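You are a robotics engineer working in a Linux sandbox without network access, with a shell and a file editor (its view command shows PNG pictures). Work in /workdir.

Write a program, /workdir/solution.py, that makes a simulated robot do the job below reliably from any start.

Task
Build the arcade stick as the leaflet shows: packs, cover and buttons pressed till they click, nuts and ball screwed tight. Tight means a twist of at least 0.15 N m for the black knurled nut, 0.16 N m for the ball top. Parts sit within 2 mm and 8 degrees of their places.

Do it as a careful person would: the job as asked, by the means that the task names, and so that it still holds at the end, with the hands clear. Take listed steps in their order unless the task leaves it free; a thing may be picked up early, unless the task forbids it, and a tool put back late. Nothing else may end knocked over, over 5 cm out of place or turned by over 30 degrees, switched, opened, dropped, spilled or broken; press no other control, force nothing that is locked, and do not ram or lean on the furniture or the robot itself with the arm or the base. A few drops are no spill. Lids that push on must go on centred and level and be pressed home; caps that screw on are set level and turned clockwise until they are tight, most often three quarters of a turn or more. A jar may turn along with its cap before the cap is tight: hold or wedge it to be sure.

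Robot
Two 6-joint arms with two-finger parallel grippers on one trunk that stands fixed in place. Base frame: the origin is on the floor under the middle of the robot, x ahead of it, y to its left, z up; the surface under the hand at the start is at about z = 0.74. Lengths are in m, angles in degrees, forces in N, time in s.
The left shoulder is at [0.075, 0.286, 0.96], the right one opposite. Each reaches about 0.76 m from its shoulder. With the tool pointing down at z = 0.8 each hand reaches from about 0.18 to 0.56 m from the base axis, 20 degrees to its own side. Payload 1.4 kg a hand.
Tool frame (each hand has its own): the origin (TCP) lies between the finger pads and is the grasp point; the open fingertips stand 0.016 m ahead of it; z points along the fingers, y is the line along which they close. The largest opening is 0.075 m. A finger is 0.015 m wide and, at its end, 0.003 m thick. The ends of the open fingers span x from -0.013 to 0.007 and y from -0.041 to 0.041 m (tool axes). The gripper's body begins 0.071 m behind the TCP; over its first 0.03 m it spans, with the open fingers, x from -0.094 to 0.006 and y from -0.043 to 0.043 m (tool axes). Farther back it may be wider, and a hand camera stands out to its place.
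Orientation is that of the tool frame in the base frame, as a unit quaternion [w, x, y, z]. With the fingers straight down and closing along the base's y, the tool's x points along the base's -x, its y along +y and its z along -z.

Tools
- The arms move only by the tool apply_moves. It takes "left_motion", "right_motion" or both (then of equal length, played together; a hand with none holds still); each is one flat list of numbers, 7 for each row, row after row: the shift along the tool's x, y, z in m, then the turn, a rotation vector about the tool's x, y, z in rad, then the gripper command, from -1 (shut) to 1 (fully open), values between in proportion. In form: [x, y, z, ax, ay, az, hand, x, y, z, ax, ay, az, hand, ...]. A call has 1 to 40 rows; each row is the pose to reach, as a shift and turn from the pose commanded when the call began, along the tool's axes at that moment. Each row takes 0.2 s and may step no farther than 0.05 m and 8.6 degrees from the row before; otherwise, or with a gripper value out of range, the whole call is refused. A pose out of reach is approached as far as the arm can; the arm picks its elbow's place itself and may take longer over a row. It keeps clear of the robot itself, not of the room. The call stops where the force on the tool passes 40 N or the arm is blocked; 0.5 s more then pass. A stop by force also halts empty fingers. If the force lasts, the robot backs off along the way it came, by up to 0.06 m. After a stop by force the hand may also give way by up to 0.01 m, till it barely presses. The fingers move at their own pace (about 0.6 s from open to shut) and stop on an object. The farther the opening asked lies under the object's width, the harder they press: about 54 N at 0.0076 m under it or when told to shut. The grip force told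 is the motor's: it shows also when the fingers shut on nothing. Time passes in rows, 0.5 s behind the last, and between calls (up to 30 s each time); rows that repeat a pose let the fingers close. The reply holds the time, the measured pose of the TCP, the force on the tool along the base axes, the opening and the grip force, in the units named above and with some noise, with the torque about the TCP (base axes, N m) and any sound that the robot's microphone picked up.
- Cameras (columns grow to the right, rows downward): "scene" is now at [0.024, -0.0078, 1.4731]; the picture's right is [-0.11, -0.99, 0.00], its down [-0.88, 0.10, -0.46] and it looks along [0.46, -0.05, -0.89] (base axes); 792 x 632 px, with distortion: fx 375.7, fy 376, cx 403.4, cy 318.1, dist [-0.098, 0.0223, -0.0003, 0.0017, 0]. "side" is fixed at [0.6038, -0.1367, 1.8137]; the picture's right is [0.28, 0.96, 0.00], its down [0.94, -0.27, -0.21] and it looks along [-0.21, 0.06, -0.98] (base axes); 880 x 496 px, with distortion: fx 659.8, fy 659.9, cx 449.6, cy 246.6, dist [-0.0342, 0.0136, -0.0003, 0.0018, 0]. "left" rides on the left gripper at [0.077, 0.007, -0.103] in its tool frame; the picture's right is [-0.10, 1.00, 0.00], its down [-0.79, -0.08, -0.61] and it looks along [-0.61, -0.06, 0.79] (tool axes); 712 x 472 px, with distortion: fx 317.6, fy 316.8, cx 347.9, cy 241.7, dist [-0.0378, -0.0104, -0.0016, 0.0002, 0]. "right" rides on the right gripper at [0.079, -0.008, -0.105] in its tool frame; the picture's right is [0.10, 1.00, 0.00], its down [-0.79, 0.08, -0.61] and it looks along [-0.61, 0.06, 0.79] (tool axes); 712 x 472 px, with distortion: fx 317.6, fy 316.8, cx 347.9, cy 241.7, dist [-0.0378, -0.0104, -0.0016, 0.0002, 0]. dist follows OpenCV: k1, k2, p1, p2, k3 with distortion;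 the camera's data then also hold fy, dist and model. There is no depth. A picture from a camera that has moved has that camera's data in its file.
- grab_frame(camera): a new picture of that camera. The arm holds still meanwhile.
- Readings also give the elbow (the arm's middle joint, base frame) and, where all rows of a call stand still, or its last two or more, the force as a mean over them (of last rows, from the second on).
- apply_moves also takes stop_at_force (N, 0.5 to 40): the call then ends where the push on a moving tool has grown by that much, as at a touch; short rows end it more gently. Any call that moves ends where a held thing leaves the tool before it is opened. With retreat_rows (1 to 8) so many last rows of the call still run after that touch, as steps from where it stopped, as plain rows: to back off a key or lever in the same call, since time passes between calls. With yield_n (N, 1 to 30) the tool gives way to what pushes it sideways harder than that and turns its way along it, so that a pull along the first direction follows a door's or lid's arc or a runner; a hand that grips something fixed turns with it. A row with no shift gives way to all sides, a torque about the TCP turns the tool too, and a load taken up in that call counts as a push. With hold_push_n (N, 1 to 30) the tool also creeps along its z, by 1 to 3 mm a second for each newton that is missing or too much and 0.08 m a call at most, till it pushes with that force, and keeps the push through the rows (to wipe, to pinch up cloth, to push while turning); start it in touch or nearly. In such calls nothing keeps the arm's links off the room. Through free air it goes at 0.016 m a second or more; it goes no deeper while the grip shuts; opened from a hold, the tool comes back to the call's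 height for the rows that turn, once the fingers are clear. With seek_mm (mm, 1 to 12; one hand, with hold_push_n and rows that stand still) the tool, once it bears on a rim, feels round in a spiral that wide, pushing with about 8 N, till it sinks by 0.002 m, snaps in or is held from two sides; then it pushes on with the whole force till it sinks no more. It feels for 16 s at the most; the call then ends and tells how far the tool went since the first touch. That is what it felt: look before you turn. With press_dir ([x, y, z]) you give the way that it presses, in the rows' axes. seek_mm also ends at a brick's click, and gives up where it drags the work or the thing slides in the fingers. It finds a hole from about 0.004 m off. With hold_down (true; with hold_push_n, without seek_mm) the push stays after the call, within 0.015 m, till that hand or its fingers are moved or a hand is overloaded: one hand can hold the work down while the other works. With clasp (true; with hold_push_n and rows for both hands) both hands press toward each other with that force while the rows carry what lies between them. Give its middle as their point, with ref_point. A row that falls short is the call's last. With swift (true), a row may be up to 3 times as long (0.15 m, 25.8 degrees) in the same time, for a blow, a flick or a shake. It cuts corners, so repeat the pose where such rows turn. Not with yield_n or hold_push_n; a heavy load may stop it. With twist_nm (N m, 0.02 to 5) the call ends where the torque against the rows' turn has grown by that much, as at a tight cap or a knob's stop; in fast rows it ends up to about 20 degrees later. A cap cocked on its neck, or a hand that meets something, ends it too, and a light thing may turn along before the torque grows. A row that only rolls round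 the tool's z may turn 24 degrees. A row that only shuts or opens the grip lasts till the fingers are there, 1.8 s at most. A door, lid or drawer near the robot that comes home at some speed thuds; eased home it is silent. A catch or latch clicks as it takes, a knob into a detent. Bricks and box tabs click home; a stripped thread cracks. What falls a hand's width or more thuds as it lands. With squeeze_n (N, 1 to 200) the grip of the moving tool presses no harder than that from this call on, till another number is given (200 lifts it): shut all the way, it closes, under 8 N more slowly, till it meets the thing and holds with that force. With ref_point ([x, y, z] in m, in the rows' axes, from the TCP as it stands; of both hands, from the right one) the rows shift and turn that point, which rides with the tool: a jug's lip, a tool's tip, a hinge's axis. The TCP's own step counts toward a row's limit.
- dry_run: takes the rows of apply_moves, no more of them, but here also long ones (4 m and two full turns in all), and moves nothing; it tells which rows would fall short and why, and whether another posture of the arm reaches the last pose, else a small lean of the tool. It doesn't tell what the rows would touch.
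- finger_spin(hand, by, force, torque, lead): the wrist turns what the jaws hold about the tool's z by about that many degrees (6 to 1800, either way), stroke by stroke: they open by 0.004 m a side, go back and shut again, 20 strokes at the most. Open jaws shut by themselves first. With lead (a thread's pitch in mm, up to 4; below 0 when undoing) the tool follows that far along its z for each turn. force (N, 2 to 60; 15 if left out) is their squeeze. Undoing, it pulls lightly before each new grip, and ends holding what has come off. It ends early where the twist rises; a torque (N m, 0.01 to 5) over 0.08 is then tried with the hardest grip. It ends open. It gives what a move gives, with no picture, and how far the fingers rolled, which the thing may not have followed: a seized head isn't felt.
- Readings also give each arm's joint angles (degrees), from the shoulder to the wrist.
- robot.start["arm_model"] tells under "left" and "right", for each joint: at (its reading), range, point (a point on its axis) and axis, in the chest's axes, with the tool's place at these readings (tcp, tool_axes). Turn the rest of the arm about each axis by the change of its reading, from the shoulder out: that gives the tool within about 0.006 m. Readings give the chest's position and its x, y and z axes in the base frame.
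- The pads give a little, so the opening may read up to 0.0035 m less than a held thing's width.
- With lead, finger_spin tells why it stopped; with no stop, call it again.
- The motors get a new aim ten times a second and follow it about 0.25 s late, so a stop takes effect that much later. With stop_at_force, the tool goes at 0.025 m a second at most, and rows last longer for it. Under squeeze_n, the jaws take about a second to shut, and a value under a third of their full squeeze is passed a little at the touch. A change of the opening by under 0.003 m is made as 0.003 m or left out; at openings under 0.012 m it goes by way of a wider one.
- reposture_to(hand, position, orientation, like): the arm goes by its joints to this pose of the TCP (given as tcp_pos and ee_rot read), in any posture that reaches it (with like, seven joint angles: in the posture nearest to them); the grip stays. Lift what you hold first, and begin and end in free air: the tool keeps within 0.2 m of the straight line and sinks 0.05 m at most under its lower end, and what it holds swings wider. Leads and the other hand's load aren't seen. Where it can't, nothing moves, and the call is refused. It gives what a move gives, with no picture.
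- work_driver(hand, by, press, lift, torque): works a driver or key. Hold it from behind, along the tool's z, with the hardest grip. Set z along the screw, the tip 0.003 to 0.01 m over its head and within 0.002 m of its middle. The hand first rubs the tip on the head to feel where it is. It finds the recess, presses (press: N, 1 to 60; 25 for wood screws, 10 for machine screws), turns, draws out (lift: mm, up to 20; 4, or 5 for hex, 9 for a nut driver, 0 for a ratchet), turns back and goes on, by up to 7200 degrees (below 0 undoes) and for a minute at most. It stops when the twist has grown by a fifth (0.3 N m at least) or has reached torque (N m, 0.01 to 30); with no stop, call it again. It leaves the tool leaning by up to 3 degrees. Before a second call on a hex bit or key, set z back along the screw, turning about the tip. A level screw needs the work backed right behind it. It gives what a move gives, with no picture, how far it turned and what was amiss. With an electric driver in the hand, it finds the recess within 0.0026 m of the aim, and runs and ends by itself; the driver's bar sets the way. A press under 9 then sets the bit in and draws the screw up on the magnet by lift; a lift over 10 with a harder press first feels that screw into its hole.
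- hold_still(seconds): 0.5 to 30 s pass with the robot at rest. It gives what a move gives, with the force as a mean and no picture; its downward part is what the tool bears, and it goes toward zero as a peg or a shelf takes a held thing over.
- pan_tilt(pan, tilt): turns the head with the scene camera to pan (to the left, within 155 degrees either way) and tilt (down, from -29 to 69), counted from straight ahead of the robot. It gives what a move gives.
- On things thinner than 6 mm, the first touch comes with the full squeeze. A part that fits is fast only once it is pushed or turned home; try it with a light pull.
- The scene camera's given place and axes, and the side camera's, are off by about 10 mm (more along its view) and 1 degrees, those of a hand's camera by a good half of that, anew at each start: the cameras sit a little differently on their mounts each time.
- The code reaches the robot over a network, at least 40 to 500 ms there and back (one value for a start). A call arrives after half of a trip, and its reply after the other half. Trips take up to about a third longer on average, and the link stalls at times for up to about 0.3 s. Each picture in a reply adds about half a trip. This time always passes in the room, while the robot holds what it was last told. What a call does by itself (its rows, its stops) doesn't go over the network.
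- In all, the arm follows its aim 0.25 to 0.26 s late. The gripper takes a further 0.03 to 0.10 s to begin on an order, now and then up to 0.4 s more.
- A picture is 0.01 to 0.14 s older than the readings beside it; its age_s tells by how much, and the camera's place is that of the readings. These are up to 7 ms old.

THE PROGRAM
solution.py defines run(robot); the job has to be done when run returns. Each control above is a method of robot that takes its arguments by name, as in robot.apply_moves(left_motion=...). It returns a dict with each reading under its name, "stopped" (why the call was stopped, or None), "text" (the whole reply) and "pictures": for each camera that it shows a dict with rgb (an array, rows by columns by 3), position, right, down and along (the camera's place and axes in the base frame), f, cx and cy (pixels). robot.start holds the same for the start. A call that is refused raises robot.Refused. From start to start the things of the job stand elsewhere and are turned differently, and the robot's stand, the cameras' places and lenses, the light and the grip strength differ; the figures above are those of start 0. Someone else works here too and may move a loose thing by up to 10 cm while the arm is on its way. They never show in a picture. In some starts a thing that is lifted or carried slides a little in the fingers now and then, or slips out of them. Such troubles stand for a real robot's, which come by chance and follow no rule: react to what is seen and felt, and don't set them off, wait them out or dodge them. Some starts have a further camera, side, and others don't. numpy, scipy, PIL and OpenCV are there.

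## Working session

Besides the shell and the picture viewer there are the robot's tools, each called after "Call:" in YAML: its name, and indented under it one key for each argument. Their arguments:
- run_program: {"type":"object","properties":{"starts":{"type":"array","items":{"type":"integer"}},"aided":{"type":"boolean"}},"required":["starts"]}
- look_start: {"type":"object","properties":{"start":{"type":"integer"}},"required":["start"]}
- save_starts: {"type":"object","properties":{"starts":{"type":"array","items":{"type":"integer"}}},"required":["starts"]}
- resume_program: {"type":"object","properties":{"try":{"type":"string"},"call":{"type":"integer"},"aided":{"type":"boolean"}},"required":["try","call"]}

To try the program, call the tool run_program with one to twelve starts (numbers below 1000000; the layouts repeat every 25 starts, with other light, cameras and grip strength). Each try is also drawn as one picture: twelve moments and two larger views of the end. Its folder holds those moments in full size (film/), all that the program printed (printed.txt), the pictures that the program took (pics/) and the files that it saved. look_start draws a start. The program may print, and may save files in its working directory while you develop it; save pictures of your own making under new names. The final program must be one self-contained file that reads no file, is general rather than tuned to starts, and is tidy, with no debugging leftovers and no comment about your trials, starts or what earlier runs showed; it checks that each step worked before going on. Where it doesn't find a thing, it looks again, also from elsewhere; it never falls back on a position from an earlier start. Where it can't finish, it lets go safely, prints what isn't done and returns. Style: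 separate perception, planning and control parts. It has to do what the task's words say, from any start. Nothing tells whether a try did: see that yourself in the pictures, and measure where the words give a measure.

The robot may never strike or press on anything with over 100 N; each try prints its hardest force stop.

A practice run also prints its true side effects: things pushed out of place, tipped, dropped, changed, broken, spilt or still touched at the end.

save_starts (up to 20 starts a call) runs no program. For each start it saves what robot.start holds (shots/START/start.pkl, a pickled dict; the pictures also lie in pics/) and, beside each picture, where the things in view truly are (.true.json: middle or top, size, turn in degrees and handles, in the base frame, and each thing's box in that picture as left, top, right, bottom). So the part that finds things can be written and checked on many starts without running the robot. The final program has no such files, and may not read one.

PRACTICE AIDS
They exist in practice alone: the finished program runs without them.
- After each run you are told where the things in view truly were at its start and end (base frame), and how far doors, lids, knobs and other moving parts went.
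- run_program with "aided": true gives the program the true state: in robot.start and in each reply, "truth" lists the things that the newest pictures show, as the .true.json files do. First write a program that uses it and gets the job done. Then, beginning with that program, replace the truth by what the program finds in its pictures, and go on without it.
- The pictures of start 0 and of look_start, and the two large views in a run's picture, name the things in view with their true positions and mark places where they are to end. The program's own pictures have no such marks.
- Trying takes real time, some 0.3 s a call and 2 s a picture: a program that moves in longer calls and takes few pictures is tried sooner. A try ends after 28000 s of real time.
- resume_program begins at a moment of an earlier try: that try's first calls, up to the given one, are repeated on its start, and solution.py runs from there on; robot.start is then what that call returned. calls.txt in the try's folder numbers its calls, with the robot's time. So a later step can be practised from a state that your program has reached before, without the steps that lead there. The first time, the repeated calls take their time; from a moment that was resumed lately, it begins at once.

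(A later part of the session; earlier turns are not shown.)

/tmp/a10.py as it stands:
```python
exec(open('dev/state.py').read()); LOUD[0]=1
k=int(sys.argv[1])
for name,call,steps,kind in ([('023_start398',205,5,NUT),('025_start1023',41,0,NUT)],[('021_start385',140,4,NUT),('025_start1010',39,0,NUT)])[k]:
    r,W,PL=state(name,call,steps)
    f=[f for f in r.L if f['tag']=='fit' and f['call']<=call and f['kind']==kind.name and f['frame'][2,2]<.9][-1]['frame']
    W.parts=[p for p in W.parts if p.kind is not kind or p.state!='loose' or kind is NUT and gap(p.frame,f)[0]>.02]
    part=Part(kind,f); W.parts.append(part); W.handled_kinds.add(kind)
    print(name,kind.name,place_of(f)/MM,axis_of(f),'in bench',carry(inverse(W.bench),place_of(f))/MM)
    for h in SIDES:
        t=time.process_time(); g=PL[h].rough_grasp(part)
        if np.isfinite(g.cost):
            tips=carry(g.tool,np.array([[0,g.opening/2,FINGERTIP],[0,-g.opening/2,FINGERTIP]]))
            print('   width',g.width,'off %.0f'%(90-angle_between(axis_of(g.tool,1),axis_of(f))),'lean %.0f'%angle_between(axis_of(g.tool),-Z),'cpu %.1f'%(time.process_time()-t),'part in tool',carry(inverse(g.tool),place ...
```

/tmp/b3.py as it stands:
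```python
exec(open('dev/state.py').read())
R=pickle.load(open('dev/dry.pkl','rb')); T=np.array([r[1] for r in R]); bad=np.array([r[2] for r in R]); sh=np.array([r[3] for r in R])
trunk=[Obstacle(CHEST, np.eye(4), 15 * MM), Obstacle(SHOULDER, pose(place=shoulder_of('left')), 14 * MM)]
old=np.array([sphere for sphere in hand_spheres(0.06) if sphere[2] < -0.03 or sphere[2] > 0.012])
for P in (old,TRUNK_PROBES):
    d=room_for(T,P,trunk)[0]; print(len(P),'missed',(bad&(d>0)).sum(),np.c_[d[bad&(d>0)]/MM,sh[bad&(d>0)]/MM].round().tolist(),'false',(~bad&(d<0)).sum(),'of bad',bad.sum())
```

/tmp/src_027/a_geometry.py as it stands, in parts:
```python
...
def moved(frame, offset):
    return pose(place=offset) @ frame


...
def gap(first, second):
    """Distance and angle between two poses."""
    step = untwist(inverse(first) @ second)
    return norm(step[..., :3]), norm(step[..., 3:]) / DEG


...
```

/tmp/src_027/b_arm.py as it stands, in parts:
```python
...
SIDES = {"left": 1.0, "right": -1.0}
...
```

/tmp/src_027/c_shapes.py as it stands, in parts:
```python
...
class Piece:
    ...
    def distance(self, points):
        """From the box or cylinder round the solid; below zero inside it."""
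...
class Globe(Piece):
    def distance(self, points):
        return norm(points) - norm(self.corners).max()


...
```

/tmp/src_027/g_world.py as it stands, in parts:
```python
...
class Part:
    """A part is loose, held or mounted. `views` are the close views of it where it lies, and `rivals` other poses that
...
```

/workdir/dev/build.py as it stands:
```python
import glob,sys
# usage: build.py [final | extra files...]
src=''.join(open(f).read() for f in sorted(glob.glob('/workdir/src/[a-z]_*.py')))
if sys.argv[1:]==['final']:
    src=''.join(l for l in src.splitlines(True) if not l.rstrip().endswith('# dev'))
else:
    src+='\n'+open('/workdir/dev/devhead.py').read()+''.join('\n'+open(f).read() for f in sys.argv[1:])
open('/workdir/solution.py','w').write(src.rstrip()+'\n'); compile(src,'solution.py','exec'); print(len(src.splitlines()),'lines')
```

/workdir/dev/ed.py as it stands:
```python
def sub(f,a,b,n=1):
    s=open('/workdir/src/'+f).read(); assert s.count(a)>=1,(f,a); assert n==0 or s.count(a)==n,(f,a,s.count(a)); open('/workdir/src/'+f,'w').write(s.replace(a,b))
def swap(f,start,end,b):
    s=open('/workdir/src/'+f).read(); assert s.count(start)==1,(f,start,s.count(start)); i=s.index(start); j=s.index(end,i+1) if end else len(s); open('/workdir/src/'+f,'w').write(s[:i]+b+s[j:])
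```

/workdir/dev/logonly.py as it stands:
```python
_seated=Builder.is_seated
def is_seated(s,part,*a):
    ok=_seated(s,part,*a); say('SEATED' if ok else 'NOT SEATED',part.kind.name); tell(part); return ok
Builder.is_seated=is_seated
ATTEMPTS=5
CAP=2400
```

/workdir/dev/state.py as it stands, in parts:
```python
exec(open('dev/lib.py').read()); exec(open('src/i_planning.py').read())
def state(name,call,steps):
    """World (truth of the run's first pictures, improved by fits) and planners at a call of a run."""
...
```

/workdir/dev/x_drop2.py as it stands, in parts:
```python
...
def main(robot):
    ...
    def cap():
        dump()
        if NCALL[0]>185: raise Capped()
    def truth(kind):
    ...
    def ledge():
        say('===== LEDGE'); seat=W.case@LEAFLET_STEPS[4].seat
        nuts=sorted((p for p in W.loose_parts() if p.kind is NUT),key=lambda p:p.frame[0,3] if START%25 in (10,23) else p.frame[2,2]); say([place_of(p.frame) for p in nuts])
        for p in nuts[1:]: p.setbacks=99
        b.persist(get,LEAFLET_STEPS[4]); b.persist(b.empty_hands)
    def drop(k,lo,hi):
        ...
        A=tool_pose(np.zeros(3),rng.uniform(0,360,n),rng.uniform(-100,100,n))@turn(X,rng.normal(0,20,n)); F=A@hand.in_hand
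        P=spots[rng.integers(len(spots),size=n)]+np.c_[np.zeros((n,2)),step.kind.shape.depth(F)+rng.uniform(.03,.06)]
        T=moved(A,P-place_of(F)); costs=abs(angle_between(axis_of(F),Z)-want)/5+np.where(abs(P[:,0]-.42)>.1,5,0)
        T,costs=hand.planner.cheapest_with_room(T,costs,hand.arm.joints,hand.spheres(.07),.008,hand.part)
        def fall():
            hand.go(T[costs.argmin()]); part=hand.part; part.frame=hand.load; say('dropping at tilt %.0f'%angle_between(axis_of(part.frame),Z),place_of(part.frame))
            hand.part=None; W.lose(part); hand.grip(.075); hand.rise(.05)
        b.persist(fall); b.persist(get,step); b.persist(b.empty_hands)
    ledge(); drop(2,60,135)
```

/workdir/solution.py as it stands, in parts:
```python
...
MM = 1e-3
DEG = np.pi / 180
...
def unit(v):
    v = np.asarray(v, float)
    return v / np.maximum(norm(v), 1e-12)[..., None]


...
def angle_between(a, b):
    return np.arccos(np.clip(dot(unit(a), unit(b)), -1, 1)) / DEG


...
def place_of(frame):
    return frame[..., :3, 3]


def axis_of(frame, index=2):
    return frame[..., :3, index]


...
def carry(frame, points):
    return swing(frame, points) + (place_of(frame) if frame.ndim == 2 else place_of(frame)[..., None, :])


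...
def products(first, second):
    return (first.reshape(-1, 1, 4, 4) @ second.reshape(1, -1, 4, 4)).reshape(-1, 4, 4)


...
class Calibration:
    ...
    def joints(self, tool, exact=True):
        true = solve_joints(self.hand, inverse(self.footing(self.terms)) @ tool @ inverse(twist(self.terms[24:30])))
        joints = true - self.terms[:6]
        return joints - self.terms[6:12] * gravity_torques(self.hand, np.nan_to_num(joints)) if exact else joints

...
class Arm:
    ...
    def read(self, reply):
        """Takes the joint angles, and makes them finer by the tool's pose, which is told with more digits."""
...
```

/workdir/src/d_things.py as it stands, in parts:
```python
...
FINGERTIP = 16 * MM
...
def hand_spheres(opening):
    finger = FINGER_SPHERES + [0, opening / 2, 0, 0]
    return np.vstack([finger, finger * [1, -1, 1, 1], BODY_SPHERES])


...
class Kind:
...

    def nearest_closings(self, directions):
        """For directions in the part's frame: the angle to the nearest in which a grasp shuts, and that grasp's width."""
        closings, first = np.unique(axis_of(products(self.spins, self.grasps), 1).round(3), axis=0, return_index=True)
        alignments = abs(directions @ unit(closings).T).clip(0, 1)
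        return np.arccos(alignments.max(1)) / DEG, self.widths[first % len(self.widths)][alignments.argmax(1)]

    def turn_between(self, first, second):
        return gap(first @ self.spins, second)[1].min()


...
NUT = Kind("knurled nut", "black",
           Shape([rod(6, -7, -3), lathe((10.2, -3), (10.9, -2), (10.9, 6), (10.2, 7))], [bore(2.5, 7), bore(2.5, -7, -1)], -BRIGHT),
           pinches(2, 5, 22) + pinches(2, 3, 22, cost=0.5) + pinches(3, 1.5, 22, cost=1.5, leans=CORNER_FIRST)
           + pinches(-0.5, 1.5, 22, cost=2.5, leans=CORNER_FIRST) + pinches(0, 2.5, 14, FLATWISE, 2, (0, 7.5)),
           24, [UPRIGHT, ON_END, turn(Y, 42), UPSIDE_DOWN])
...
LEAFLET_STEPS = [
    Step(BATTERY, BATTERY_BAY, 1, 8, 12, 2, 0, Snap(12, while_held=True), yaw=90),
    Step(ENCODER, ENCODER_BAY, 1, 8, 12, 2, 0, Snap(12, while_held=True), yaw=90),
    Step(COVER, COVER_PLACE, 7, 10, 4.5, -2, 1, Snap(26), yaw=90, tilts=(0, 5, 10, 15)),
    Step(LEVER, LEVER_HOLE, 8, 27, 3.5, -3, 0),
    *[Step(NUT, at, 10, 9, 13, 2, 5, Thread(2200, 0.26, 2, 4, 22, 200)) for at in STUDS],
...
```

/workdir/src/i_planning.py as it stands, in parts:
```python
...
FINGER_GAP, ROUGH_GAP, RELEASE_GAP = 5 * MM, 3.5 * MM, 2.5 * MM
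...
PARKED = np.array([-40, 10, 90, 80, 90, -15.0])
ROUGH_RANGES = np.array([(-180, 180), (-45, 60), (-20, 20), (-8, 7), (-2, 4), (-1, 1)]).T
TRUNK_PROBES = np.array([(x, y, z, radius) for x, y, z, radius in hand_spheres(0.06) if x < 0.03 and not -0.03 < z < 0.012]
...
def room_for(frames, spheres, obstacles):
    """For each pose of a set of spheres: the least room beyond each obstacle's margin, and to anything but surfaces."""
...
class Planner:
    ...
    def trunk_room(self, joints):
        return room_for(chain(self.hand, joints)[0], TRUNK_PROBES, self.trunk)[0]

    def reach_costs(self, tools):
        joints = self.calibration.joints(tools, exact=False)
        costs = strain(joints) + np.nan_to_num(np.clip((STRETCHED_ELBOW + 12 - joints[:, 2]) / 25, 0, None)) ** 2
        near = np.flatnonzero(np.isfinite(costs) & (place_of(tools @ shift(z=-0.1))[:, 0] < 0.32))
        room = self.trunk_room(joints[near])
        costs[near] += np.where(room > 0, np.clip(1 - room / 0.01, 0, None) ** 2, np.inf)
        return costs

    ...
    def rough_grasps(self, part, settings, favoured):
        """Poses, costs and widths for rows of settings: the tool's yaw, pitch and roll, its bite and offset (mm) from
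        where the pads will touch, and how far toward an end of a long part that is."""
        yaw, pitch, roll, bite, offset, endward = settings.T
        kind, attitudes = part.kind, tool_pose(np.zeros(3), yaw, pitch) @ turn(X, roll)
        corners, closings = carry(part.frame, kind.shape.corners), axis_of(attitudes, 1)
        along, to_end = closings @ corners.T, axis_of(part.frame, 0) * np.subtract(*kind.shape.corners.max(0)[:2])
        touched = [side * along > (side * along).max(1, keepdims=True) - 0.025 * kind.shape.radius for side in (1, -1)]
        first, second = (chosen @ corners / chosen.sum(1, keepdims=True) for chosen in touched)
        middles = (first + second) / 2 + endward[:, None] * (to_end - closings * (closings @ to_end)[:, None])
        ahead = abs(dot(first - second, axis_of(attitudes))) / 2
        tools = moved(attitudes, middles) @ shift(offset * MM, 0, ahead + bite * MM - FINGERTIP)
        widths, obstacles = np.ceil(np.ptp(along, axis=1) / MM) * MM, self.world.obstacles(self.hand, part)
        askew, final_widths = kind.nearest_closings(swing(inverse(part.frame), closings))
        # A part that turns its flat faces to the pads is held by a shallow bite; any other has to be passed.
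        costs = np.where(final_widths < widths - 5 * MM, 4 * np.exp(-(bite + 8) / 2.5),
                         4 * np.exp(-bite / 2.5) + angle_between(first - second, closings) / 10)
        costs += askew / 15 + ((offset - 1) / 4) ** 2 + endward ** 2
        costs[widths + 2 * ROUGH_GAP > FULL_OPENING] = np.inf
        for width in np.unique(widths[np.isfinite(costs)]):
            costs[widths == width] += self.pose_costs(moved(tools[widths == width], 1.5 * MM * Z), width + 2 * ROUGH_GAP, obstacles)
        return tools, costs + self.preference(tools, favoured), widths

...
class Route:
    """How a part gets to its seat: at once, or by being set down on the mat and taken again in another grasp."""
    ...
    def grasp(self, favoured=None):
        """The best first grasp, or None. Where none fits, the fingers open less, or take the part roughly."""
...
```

```bash
cd /workdir; cat > /tmp/ed2.py <<'EOF'
exec(open('dev/ed.py').read())
swap('d_things.py','    def nearest_closings','    def turn_between','')
sub('i_planning.py','(-20, 20), (-8, 7)','(-20, 20), (-4, 7)')
swap('i_planning.py','        widths, obstacles = np.ceil','        costs[widths + 2 * ROUGH_GAP','''        proper = np.unique(axis_of(products(part.frame @ kind.spins, kind.grasps), 1).round(3), axis=0)
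        askew = np.arccos(abs(closings @ unit(proper).T).max(1).clip(0, 1)) / DEG
        costs = askew / 15 + angle_between(first - second, closings) / 10 + 4 * np.exp(-bite / 2.5) + ((offset - 1) / 4) ** 2 + endward ** 2
        widths, obstacles = np.ceil(np.ptp(along, axis=1) / MM) * MM, self.world.obstacles(self.hand, part)
''')
EOF
python3 /tmp/ed2.py; python3 dev/build.py dev/x_drop2.py >/dev/null; diff runs/026_start1198/solution.py solution.py; cat >> /tmp/a10.py <<'EOF'
    LOUD[0]=0; g=Route(W,PL,part,LEAFLET_STEPS[4]).grasp(); LOUD[0]=1
    tips=carry(g.tool,np.array([[0,g.opening/2,FINGERTIP],[0,-g.opening/2,FINGERTIP]]))
    print('  route',g.hand,g.is_rough,g.width,'%.1f'%g.cost,'joints',PL[g.hand].calibration.joints(g.tool),((tips-place_of(f)*[1,1,0]-[0,0,.74])/MM).round(1).tolist())
EOF
bash dev/p2.sh /tmp/a10.py; sed -n 1,160p src/g_world.py | grep -n -A32 "def obstacles"
```

```text
402a403
> CAMERA_SPHERE = np.array([85, 0, -111, 18]) * MM
1546c1547,1548
< TRUNK_PROBES = np.array([sphere for sphere in hand_spheres(0.06) if sphere[2] < -0.03 or sphere[2] > 0.012])
---
> TRUNK_PROBES = np.array([(x, y, z, radius) for x, y, z, radius in hand_spheres(0.06) if x < 0.03 and not -0.03 < z < 0.012]
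>                         + [CAMERA_SPHERE])
rough left [-37.41 -11.83  -2.66   2.59   3.09  -0.32] 3.593758256926577
   width 0.024 off -20 lean 13 cpu 1.8 part in tool [-4.49  0.67 14.19] tips [[5.1, 14.7, 10.1], [-13.5, -9.9, 7.5]]
rough right [-28.48 -11.41 -10.23   1.65   1.67   0.16] 4.768673295631424
   width 0.024 off -14 lean 14 cpu 1.1 part in tool [-3.41  0.47 14.39] tips [[4.6, 14.8, 10.8], [-11.2, -11.6, 6.5]]
  route left True 0.024 3.6 joints [ 37.66  25.03 134.7   31.62  93.18   2.02] [[5.1, 14.7, 10.1], [-13.5, -9.9, 7.5]]
rough left [-36.21 -12.81  -6.38   2.33   3.32  -0.47] 3.9605845943710394
   width 0.024 off -21 lean 13 cpu 1.7 part in tool [-3.87  0.73 15.05] tips [[5.9, 14.1, 10.5], [-13.1, -10.3, 7.9]]
rough right [-30.82 -10.32  -8.64   2.67   0.3    0.15] 4.2095401822045275
   width 0.024 off -15 lean 13 cpu 1.1 part in tool [-1.68  0.53 14.36] tips [[6.4, 13.7, 10.3], [-10.0, -12.2, 5.7]]
  route left True 0.024 4.0 joints [ 37.87  25.05 134.6   31.54  93.43   2.4 ] [[5.9, 14.1, 10.5], [-13.1, -10.3, 7.9]]
rough left [-26.45 -12.4   -7.31   2.95   1.78  -0.04] 2.0678322300971934
   width 0.022 off 0 lean 14 cpu 1.7 part in tool [-4.29 -0.01 13.44] tips [[2.4, 15.2, 9.9], [-10.6, -10.5, 6.2]]
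rough right [-24.78 -10.28  -6.79   4.86   1.02   0.04] 1.3572253181103506
   width 0.022 off 0 lean 12 cpu 1.7 part in tool [-2.67 -0.   12.34] tips [[3.7, 14.7, 8.2], [-9.2, -11.1, 4.8]]
  route right False 0.022 9.9 joints [ 54.39  33.16 118.88  18.16  76.8   81.49] [[5.7, 15.2, 11.1], [-10.3, -12.0, 5.6]]
rough left [-26.43 -10.38  -4.48   2.89   1.83   0.25] 2.031245034285378
   width 0.022 off -1 lean 12 cpu 1.6 part in tool [-4.84  0.02 13.3 ] tips [[2.2, 15.3, 8.4], [-11.4, -10.2, 6.5]]
rough right [-26.48  -9.18  -4.54   3.68   0.28  -0.17] 1.221299180990973
   width 0.022 off -0 lean 11 cpu 1.4 part in tool [-4.02  0.01 12.35] tips [[2.7, 15.1, 7.3], [-10.7, -10.5, 5.2]]
  route right False 0.022 9.8 joints [ 54.48  31.99 120.8   16.68  77.58  84.9 ] [[6.6, 14.8, 10.7], [-11.0, -11.3, 5.1]]
021_start385 knurled nut [194.59  23.09 749.61] [-0.63  0.22  0.74] in bench [-190.27   77.72  -48.39]
023_start398 knurled nut [208.4  192.36 749.64] [-0.67  0.    0.74] in bench [-185.18   91.34  -48.36]
025_start1023 knurled nut [211.44 195.05 749.39] [-0.67 -0.02  0.74] in bench [-184.51   91.49  -48.61]
025_start1010 knurled nut [221.41  31.22 749.16] [-0.62  0.26  0.74] in bench [-188.04   75.65  -48.84]
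83:    def obstacles(self, hand=None, but=None):
84-        found = [Obstacle(part.kind.shape, part.frame) for part in self.parts if part is not but and part.state != "held"]
85-        for other in SIDES:
86-            if hand not in (None, other):
87-                found.append(Obstacle(PARKED_ARM, pose(place=shoulder_of(other)), 20 * MM))
88-                if other in self.raised_hands:
89-                    found.append(Obstacle(WHOLE_HAND, self.raised_hands[other], 12 * MM))
90-        return self.grounds + self.uprights() + found
91-
92-    def floor(self, point):
93-        """The height of what lies under a point."""
94-        if self.inside_case(point) > 0:
95-            return PLATE_TOP if self.is_on_plate(point) else CASE_TOP
96-        if norm((point - self.washer_place)[:2]) < 6 * MM:
97-            return WASHER_STAND_TOP
98-        return MAT_TOP if inside_by(MAT_AREA, self.on_bench(point)) > 0 else TABLE_TOP
99-
100-    def may_have_tumbled(self, kind):
101-        """The large parts lie upright till they have been in the fingers."""
102-        return kind.is_large and kind in self.handled_kinds
103-
104-    def rests(self, kind):
105-        return kind.rests if self.may_have_tumbled(kind) or not kind.is_large else kind.rests[:1]
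106-
107-    def resting(self, kind, attitude, point):
108-        """The pose of a part that is turned so and rests on what lies under the point."""
109-        return pose(attitude[:3, :3], np.r_[point[:2], self.floor(point) + kind.shape.depth(attitude)])
110-
111-    def at_mat_edge(self, kind, point):
112-        return abs(inside_by(MAT_AREA, self.on_bench(point))) < kind.shape.radius + 8 * MM
113-
114-    def views_needed(self, part):
115-        """One close view will do for a part that stands on a level place; one on its side is seen from all round."""
```

```bash
cd /workdir; cat > /tmp/a11.py <<'EOF'
exec(open('dev/state.py').read())
name,call,steps=[('023_start398',205,5),('025_start1023',41,0)][int(sys.argv[1])]; kind=NUT
r,W,PL=state(name,call,steps)
f=[f for f in r.L if f['tag']=='fit' and f['call']<=call and f['kind']==kind.name and f['frame'][2,2]<.9][-1]['frame']
W.parts=[p for p in W.parts if p.kind is not kind or p.state!='loose' or kind is NUT and gap(p.frame,f)[0]>.02]
part=Part(kind,f); W.parts.append(part); rng=np.random.default_rng(0)
for h in SIDES:
  for yaw in (-40,-30,-20,-10,0,10,20,30):
    S=rng.uniform((yaw,-35,-15,-2,-2,0),(yaw,0,15,7,4,0),(4000,6)); T,c,w=PL[h].rough_grasps(part,S,None); i=c.argmin()
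    q=PL[h].calibration.joints(T[i],exact=False)
    print(name,h,S[i],'%.1f'%c[i],'trunk %.0f'%(PL[h].trunk_room(q[None])[0]/MM),q) if np.isfinite(c[i]) else print(name,h,yaw,'none')
EOF
bash dev/p2.sh /tmp/a11.py; grep -n -B1 -A14 "def set_bench\|def uprights" src/g_world.py
```

```text
023_start398 left [-40.   -13.16  -5.88   1.99   3.07   0.  ] 4.4 trunk 0 [ 39.58  25.57 134.33  32.1   94.54  -0.06]
023_start398 left [-30.   -12.25  -8.01   1.52   3.51   0.  ] 5.2 trunk -1 [ 37.98  25.48 134.24  32.41  94.83   8.19]
023_start398 left [-20.   -10.6   -6.03  -0.44   2.9    0.  ] 8.3 trunk -0 [ 33.72  23.84 135.49  31.34  92.    13.89]
023_start398 left [-10.    -9.77 -10.27  -0.2    3.92   0.  ] 5.9 trunk -1 [ 33.85  24.25 134.78  32.96  94.13  23.96]
023_start398 left [ 0.   -9.06 -2.29  0.42  3.01  0.  ] 6.2 trunk -0 [ 25.74  20.85 139.19  28.14  86.9   25.84]
023_start398 left [10.   -9.24  7.39  0.02  3.91  0.  ] 7.0 trunk -1 [ 16.47  17.33 145.56  21.16  78.17  27.09]
023_start398 left [20.   -9.78  7.67 -0.15  3.33  0.  ] 7.9 trunk -1 [ 13.8   16.24 147.94  18.74  77.15  34.56]
023_start398 left [30.   -8.34  1.15  1.94  3.18  0.  ] 4.7 trunk -1 [ 16.64  15.82 147.34  20.84  82.06  46.92]
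023_start398 right -40 none
023_start398 right [-30.   -10.23  -7.65   2.08   1.43   0.  ] 4.9 trunk -1 [68.06 58.33 69.33 39.78 84.02 98.71]
023_start398 right [-20.   -11.11 -10.86  -0.04   3.71   0.  ] 7.4 trunk -1 [67.42 58.66 69.07 38.29 81.55 88.82]
023_start398 right [-10.   -10.12 -10.09  -1.79   2.41   0.  ] 9.3 trunk -1 [67.11 63.07 59.1  46.65 80.98 78.06]
023_start398 right 0 none
023_start398 right 10 none
023_start398 right 20 none
023_start398 right 30 none
025_start1023 left [-40.   -12.34  -4.64   1.39   2.05   0.  ] 4.9 trunk -1 [ 38.62  25.17 134.63  31.53  93.59   0.05]
025_start1023 left [-30.   -11.08  -4.49  -0.49   3.22   0.  ] 7.1 trunk 0 [ 35.52  23.88 135.38  31.32  92.1    6.85]
025_start1023 left [-20.   -10.6   -6.03  -0.44   2.9    0.  ] 8.2 trunk -1 [ 33.64  24.13 135.27  31.46  92.08  14.85]
025_start1023 left [-10.    -9.25  -1.81  -1.43   2.16   0.  ] 11.5 trunk -1 [ 27.97  21.82 137.89  28.84  87.67  19.19]
025_start1023 left [ 0.   -9.06 -2.29  0.42  3.01  0.  ] 6.5 trunk -1 [ 25.67  21.25 139.05  28.08  86.97  26.8 ]
025_start1023 left [10.   -9.24  7.39  0.02  3.91  0.  ] 6.3 trunk -1 [ 16.38  17.54 145.38  21.32  78.24  28.03]
025_start1023 left [20.   -9.78  7.67 -0.15  3.33  0.  ] 7.9 trunk -1 [ 13.73  16.52 147.79  18.82  77.2   35.51]
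025_start1023 left [30.   -8.81  1.45  1.22  2.75  0.  ] 5.2 trunk -1 [ 16.05  16.42 147.02  20.93  81.6   47.35]
025_start1023 right [-40.    -9.12   2.23  -1.15   0.81   0.  ] 12.4 trunk 0 [ 67.92  66.    52.62  57.25  83.69 107.59]
025_start1023 right [-30.   -11.23  -8.68   2.98   2.4    0.  ] 4.1 trunk -1 [67.84 57.62 71.57 37.05 83.11 99.51]
025_start1023 right [-20.   -11.11 -10.86  -0.04   3.71   0.  ] 7.3 trunk -1 [67.36 58.78 68.96 38.26 81.49 89.41]
025_start1023 right -10 none
025_start1023 right 0 none
025_start1023 right 10 none
025_start1023 right 20 none
025_start1023 right 30 none
46-
47:    def set_bench(self, case):
48-        self.bench, self.case, self.leaflet, stand = case, case, case @ LEAFLET_POSE, case @ STAND_POSE
49-        self.washer_place = place_of(stand) * [1, 1, 0] + WASHER_STAND_TOP * Z
50-        self.grounds = [Obstacle(MAT, case, 1 * MM, True), Obstacle(TABLE, case, 1 * MM, True), Obstacle(STAND_FOOT, stand)]
51-        self.props = [Obstacle(PEGS, case), Obstacle(CARD, case, 2 * MM), Obstacle(STAND_PIN, stand)]
52-
53-    def move_case(self, case):
54-        say("CASE MOVED", offset_of(case, self.case) / PU, offset_of(case, self.bench) / PU)  # dev
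55-        for part in self.parts:
56-            if part.state == "mounted":
57-                part.frame = case @ inverse(self.case) @ part.frame
58-        self.case = case
59-
60:    def uprights(self):
61-        """What stands up from the bench, the case first."""
62-        if self.case is None:
63-            return []
64-        return [Obstacle(CASE_BODY, self.case, 1 * MM, True), Obstacle(CASE_STUDS, self.case),
65-                Obstacle(LEAFLET, self.leaflet, 5 * MM), *self.props]
66-
67-    def on_bench(self, points):
68-        return carry(inverse(self.bench), points)
69-
70-    def inside_case(self, points):
71-        return inside_by(CASE_AREA, carry(inverse(self.case), points))
72-
73-    def is_on_plate(self, point):
74-        """Whether a point lies over the plate of the mounted lever unit."""
```

```bash
cd /workdir; cat > /tmp/a12.py <<'EOF'
exec(open('/tmp/a11.py').read().split('for h in SIDES')[0])
h='left'; P=PL[h]; obs=W.obstacles(h,part)
for yaw in (0,15):
 for pitch in (-10,-15,-20):
  for bite in (2,4):
    S=np.array([[yaw,pitch,0,bite,3,0.]]); T,c,w=P.rough_grasps(part,S,None); U=moved(T,1.5*MM*Z); q=P.calibration.joints(U,exact=False)
    sp=hand_spheres(w[0]+7*MM); rooms=[room_for(U,sp,[o])[0][0] for o in obs]; k=int(np.argmin(rooms)); o=obs[k]
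    d=o.shape.distance(carry(o.inward,carry(U[0],sp[:,:3])))-sp[:,3]-o.margin
    print(S[0],c,'trunk %.1f'%(P.trunk_room(q)[0]/MM),'room %.1f'%(rooms[k]/MM),k,[n for n,v in globals().items() if v is o.shape],sp[d.argmin()]/MM,'reach',P.reach_costs(U),'tip',carry(T[0],np.array([0,0,FINGERTIP]))[2]/MM-740)
EOF
python3 /tmp/a12.py 0
```

```text
[  0. -10.   0.   2.   3.   0.] [inf] trunk 0.4 room -1.4 4 ['CASE_STUDS'] [-100.    0.  -70.    9.] reach [1.03] tip 9.39828450658024
[  0. -10.   0.   4.   3.   0.] [inf] trunk -1.6 room -2.9 4 ['CASE_STUDS'] [-100.    0.  -70.    9.] reach [inf] tip 7.428669000555942
[  0. -15.   0.   2.   3.   0.] [inf] trunk 5.1 room -11.8 4 ['CASE_STUDS'] [-100.    0.  -70.    9.] reach [0.25] tip 9.68288377684894
[  0. -15.   0.   4.   3.   0.] [inf] trunk 3.2 room -11.3 4 ['CASE_STUDS'] [-100.    0.  -70.    9.] reach [0.47] tip 7.751032124270864
[  0. -20.   0.   2.   3.   0.] [inf] trunk 10.0 room -15.1 3 ['CASE_BODY'] [-88.  32. -58.   7.] reach [0.] tip 9.981302338670616
[  0. -20.   0.   4.   3.   0.] [inf] trunk 8.0 room -17.0 3 ['CASE_BODY'] [-88.  32. -58.   7.] reach [0.04] tip 8.101917097098863
[ 15. -10.   0.   2.   3.   0.] [inf] trunk 0.3 room -3.0 3 ['CASE_BODY'] [-74. -28. -51.  10.] reach [1.15] tip 8.668958959706401
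[ 15. -10.   0.   4.   3.   0.] [inf] trunk -1.7 room -3.8 3 ['CASE_BODY'] [-74. -28. -51.  10.] reach [inf] tip 6.6993434536819905
[ 15. -15.   0.   2.   3.   0.] [inf] trunk 5.1 room -9.0 3 ['CASE_BODY'] [-74. -28. -51.  10.] reach [0.3] tip 9.136556263904481
[ 15. -15.   0.   4.   3.   0.] [inf] trunk 3.2 room -8.6 3 ['CASE_BODY'] [-88.  -32.5 -58.    7. ] reach [0.53] tip 7.20470461132652
[ 15. -20.   0.   2.   3.   0.] [inf] trunk 10.6 room -15.4 3 ['CASE_BODY'] [-88.  -32.5 -58.    7. ] reach [0.] tip 9.618281604526146
[ 15. -20.   0.   4.   3.   0.] [inf] trunk 8.6 room -17.3 3 ['CASE_BODY'] [-88.  -32.5 -58.    7. ] reach [0.02] tip 7.738896362954279
```

```bash
cd /workdir; sed -i 's/CAMERA_SPHERE = np.array(\[85, 0, -111, 18\])/CAMERA_SPHERE = np.array([85, 0, -111, 12])/' src/d_things.py; python3 /tmp/b3.py; bash dev/p2.sh /tmp/a10.py
```

```text
73 missed 0 [] false 234 of bad 318
72 missed 2 [[0.0, 7.0], [1.0, 8.0]] false 161 of bad 318
rough left [ 1.05 -6.24  1.71  2.59  2.2  -0.09] 2.0371731067221406
   width 0.022 off 0 lean 13 cpu 1.7 part in tool [-3.89 -0.   13.63] tips [[-1.2, 15.1, 10.4], [-6.8, -12.9, 5.4]]
rough right [-9.97 -8.01 -9.19  2.47  1.5  -0.03] 2.462193228989517
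   width 0.022 off -0 lean 13 cpu 1.2 part in tool [-2.74  0.   14.91] tips [[0.0, 14.7, 11.4], [-5.6, -13.3, 6.5]]
  route left False 0.022 13.9 joints [ 34.08  22.77 136.21  30.86  94.78  24.2 ] [[0.6, 15.8, 13.2], [-5.7, -15.1, 7.7]]
rough left [-2.34 -6.88 -4.12  2.92  2.03  0.2 ] 2.445047127170988
   width 0.022 off 1 lean 7 cpu 1.7 part in tool [-3.86 -0.03 13.16] tips [[-5.3, 14.1, 6.7], [-3.0, -14.8, 7.3]]
rough right [-10.88  -7.85 -11.18   2.15   1.56   0.3 ] 2.8657580886245286
   width 0.022 off -1 lean 14 cpu 1.1 part in tool [-3.06  0.04 15.  ] tips [[-0.0, 14.6, 11.6], [-6.1, -13.2, 6.0]]
  route left False 0.022 11.0 joints [ 24.17  18.37 142.05  24.52  85.9   27.53] [[-3.2, 15.9, 10.2], [-2.1, -16.1, 10.2]]
rough left [-25.32 -10.    -6.33   5.99   1.9   -0.11] 1.0836394190184597
   width 0.022 off 0 lean 12 cpu 1.9 part in tool [-3.2  -0.01 11.33] tips [[3.1, 15.1, 7.4], [-9.8, -10.6, 3.8]]
rough right [-25.56  -9.4   -6.75   7.     1.42  -0.11] 0.7659923308611105
   width 0.022 off -0 lean 12 cpu 1.7 part in tool [-2.98  0.   10.21] tips [[3.3, 15.2, 6.1], [-9.7, -10.6, 2.7]]
  route right False 0.022 9.1 joints [ 54.57  33.49 118.88  17.79  76.83  81.67] [[5.0, 16.0, 9.3], [-10.9, -11.2, 3.8]]
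rough left [-26.56  -9.76  -3.77   5.4    1.76  -0.34] 0.9455651405376335
   width 0.022 off 0 lean 11 cpu 1.6 part in tool [-3.06 -0.01 11.91] tips [[3.5, 14.8, 6.8], [-9.8, -10.9, 4.5]]
rough right [-26.49  -8.54  -3.81   5.6    1.78   0.12] 0.6948505777696338
   width 0.022 off -0 lean 11 cpu 1.6 part in tool [-3.52  0.   11.3 ] tips [[3.1, 15.1, 6.3], [-10.4, -10.5, 4.0]]
  route right False 0.022 9.4 joints [ 54.48  31.99 120.8   16.68  77.58  84.9 ] [[6.6, 14.8, 10.7], [-11.0, -11.3, 5.1]]
021_start385 knurled nut [194.59  23.09 749.61] [-0.63  0.22  0.74] in bench [-190.27   77.72  -48.39]
023_start398 knurled nut [208.4  192.36 749.64] [-0.67  0.    0.74] in bench [-185.18   91.34  -48.36]
025_start1023 knurled nut [211.44 195.05 749.39] [-0.67 -0.02  0.74] in bench [-184.51   91.49  -48.61]
025_start1010 knurled nut [221.41  31.22 749.16] [-0.62  0.26  0.74] in bench [-188.04   75.65  -48.84]
```

```bash
cd /workdir; sed 's/    ledge(); drop(2,60,135)/    ledge()/; s/NCALL\[0\]>185/NCALL[0]>80/; s/; b.persist(b.empty_hands)$//' dev/x_drop2.py > dev/x_ledge.py; tail -22 dev/x_ledge.py | cut -c1-150 | head -8; python3 dev/build.py dev/logonly.py; python3 dev/fake.py 1 | tail -3; python3 dev/build.py dev/x_ledge.py
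```

```text
        cap(); truth(part.kind); return _take(s,part,route)
    Builder.take=take
    def get(step):
        cap(); b.empty_hands(); b.fetch(step); say('GOT',step.kind.name); truth(step.kind)
    def ledge():
        say('===== LEDGE'); seat=W.case@LEAFLET_STEPS[4].seat
        nuts=sorted((p for p in W.loose_parts() if p.kind is NUT),key=lambda p:p.frame[0,3] if START%25 in (10,23) else p.frame[2,2]); say([place_of(p
        for p in nuts[1:]: p.setbacks=99
2772 lines
345 607s END cpu 9
The arcade stick is built.
2798 lines
```

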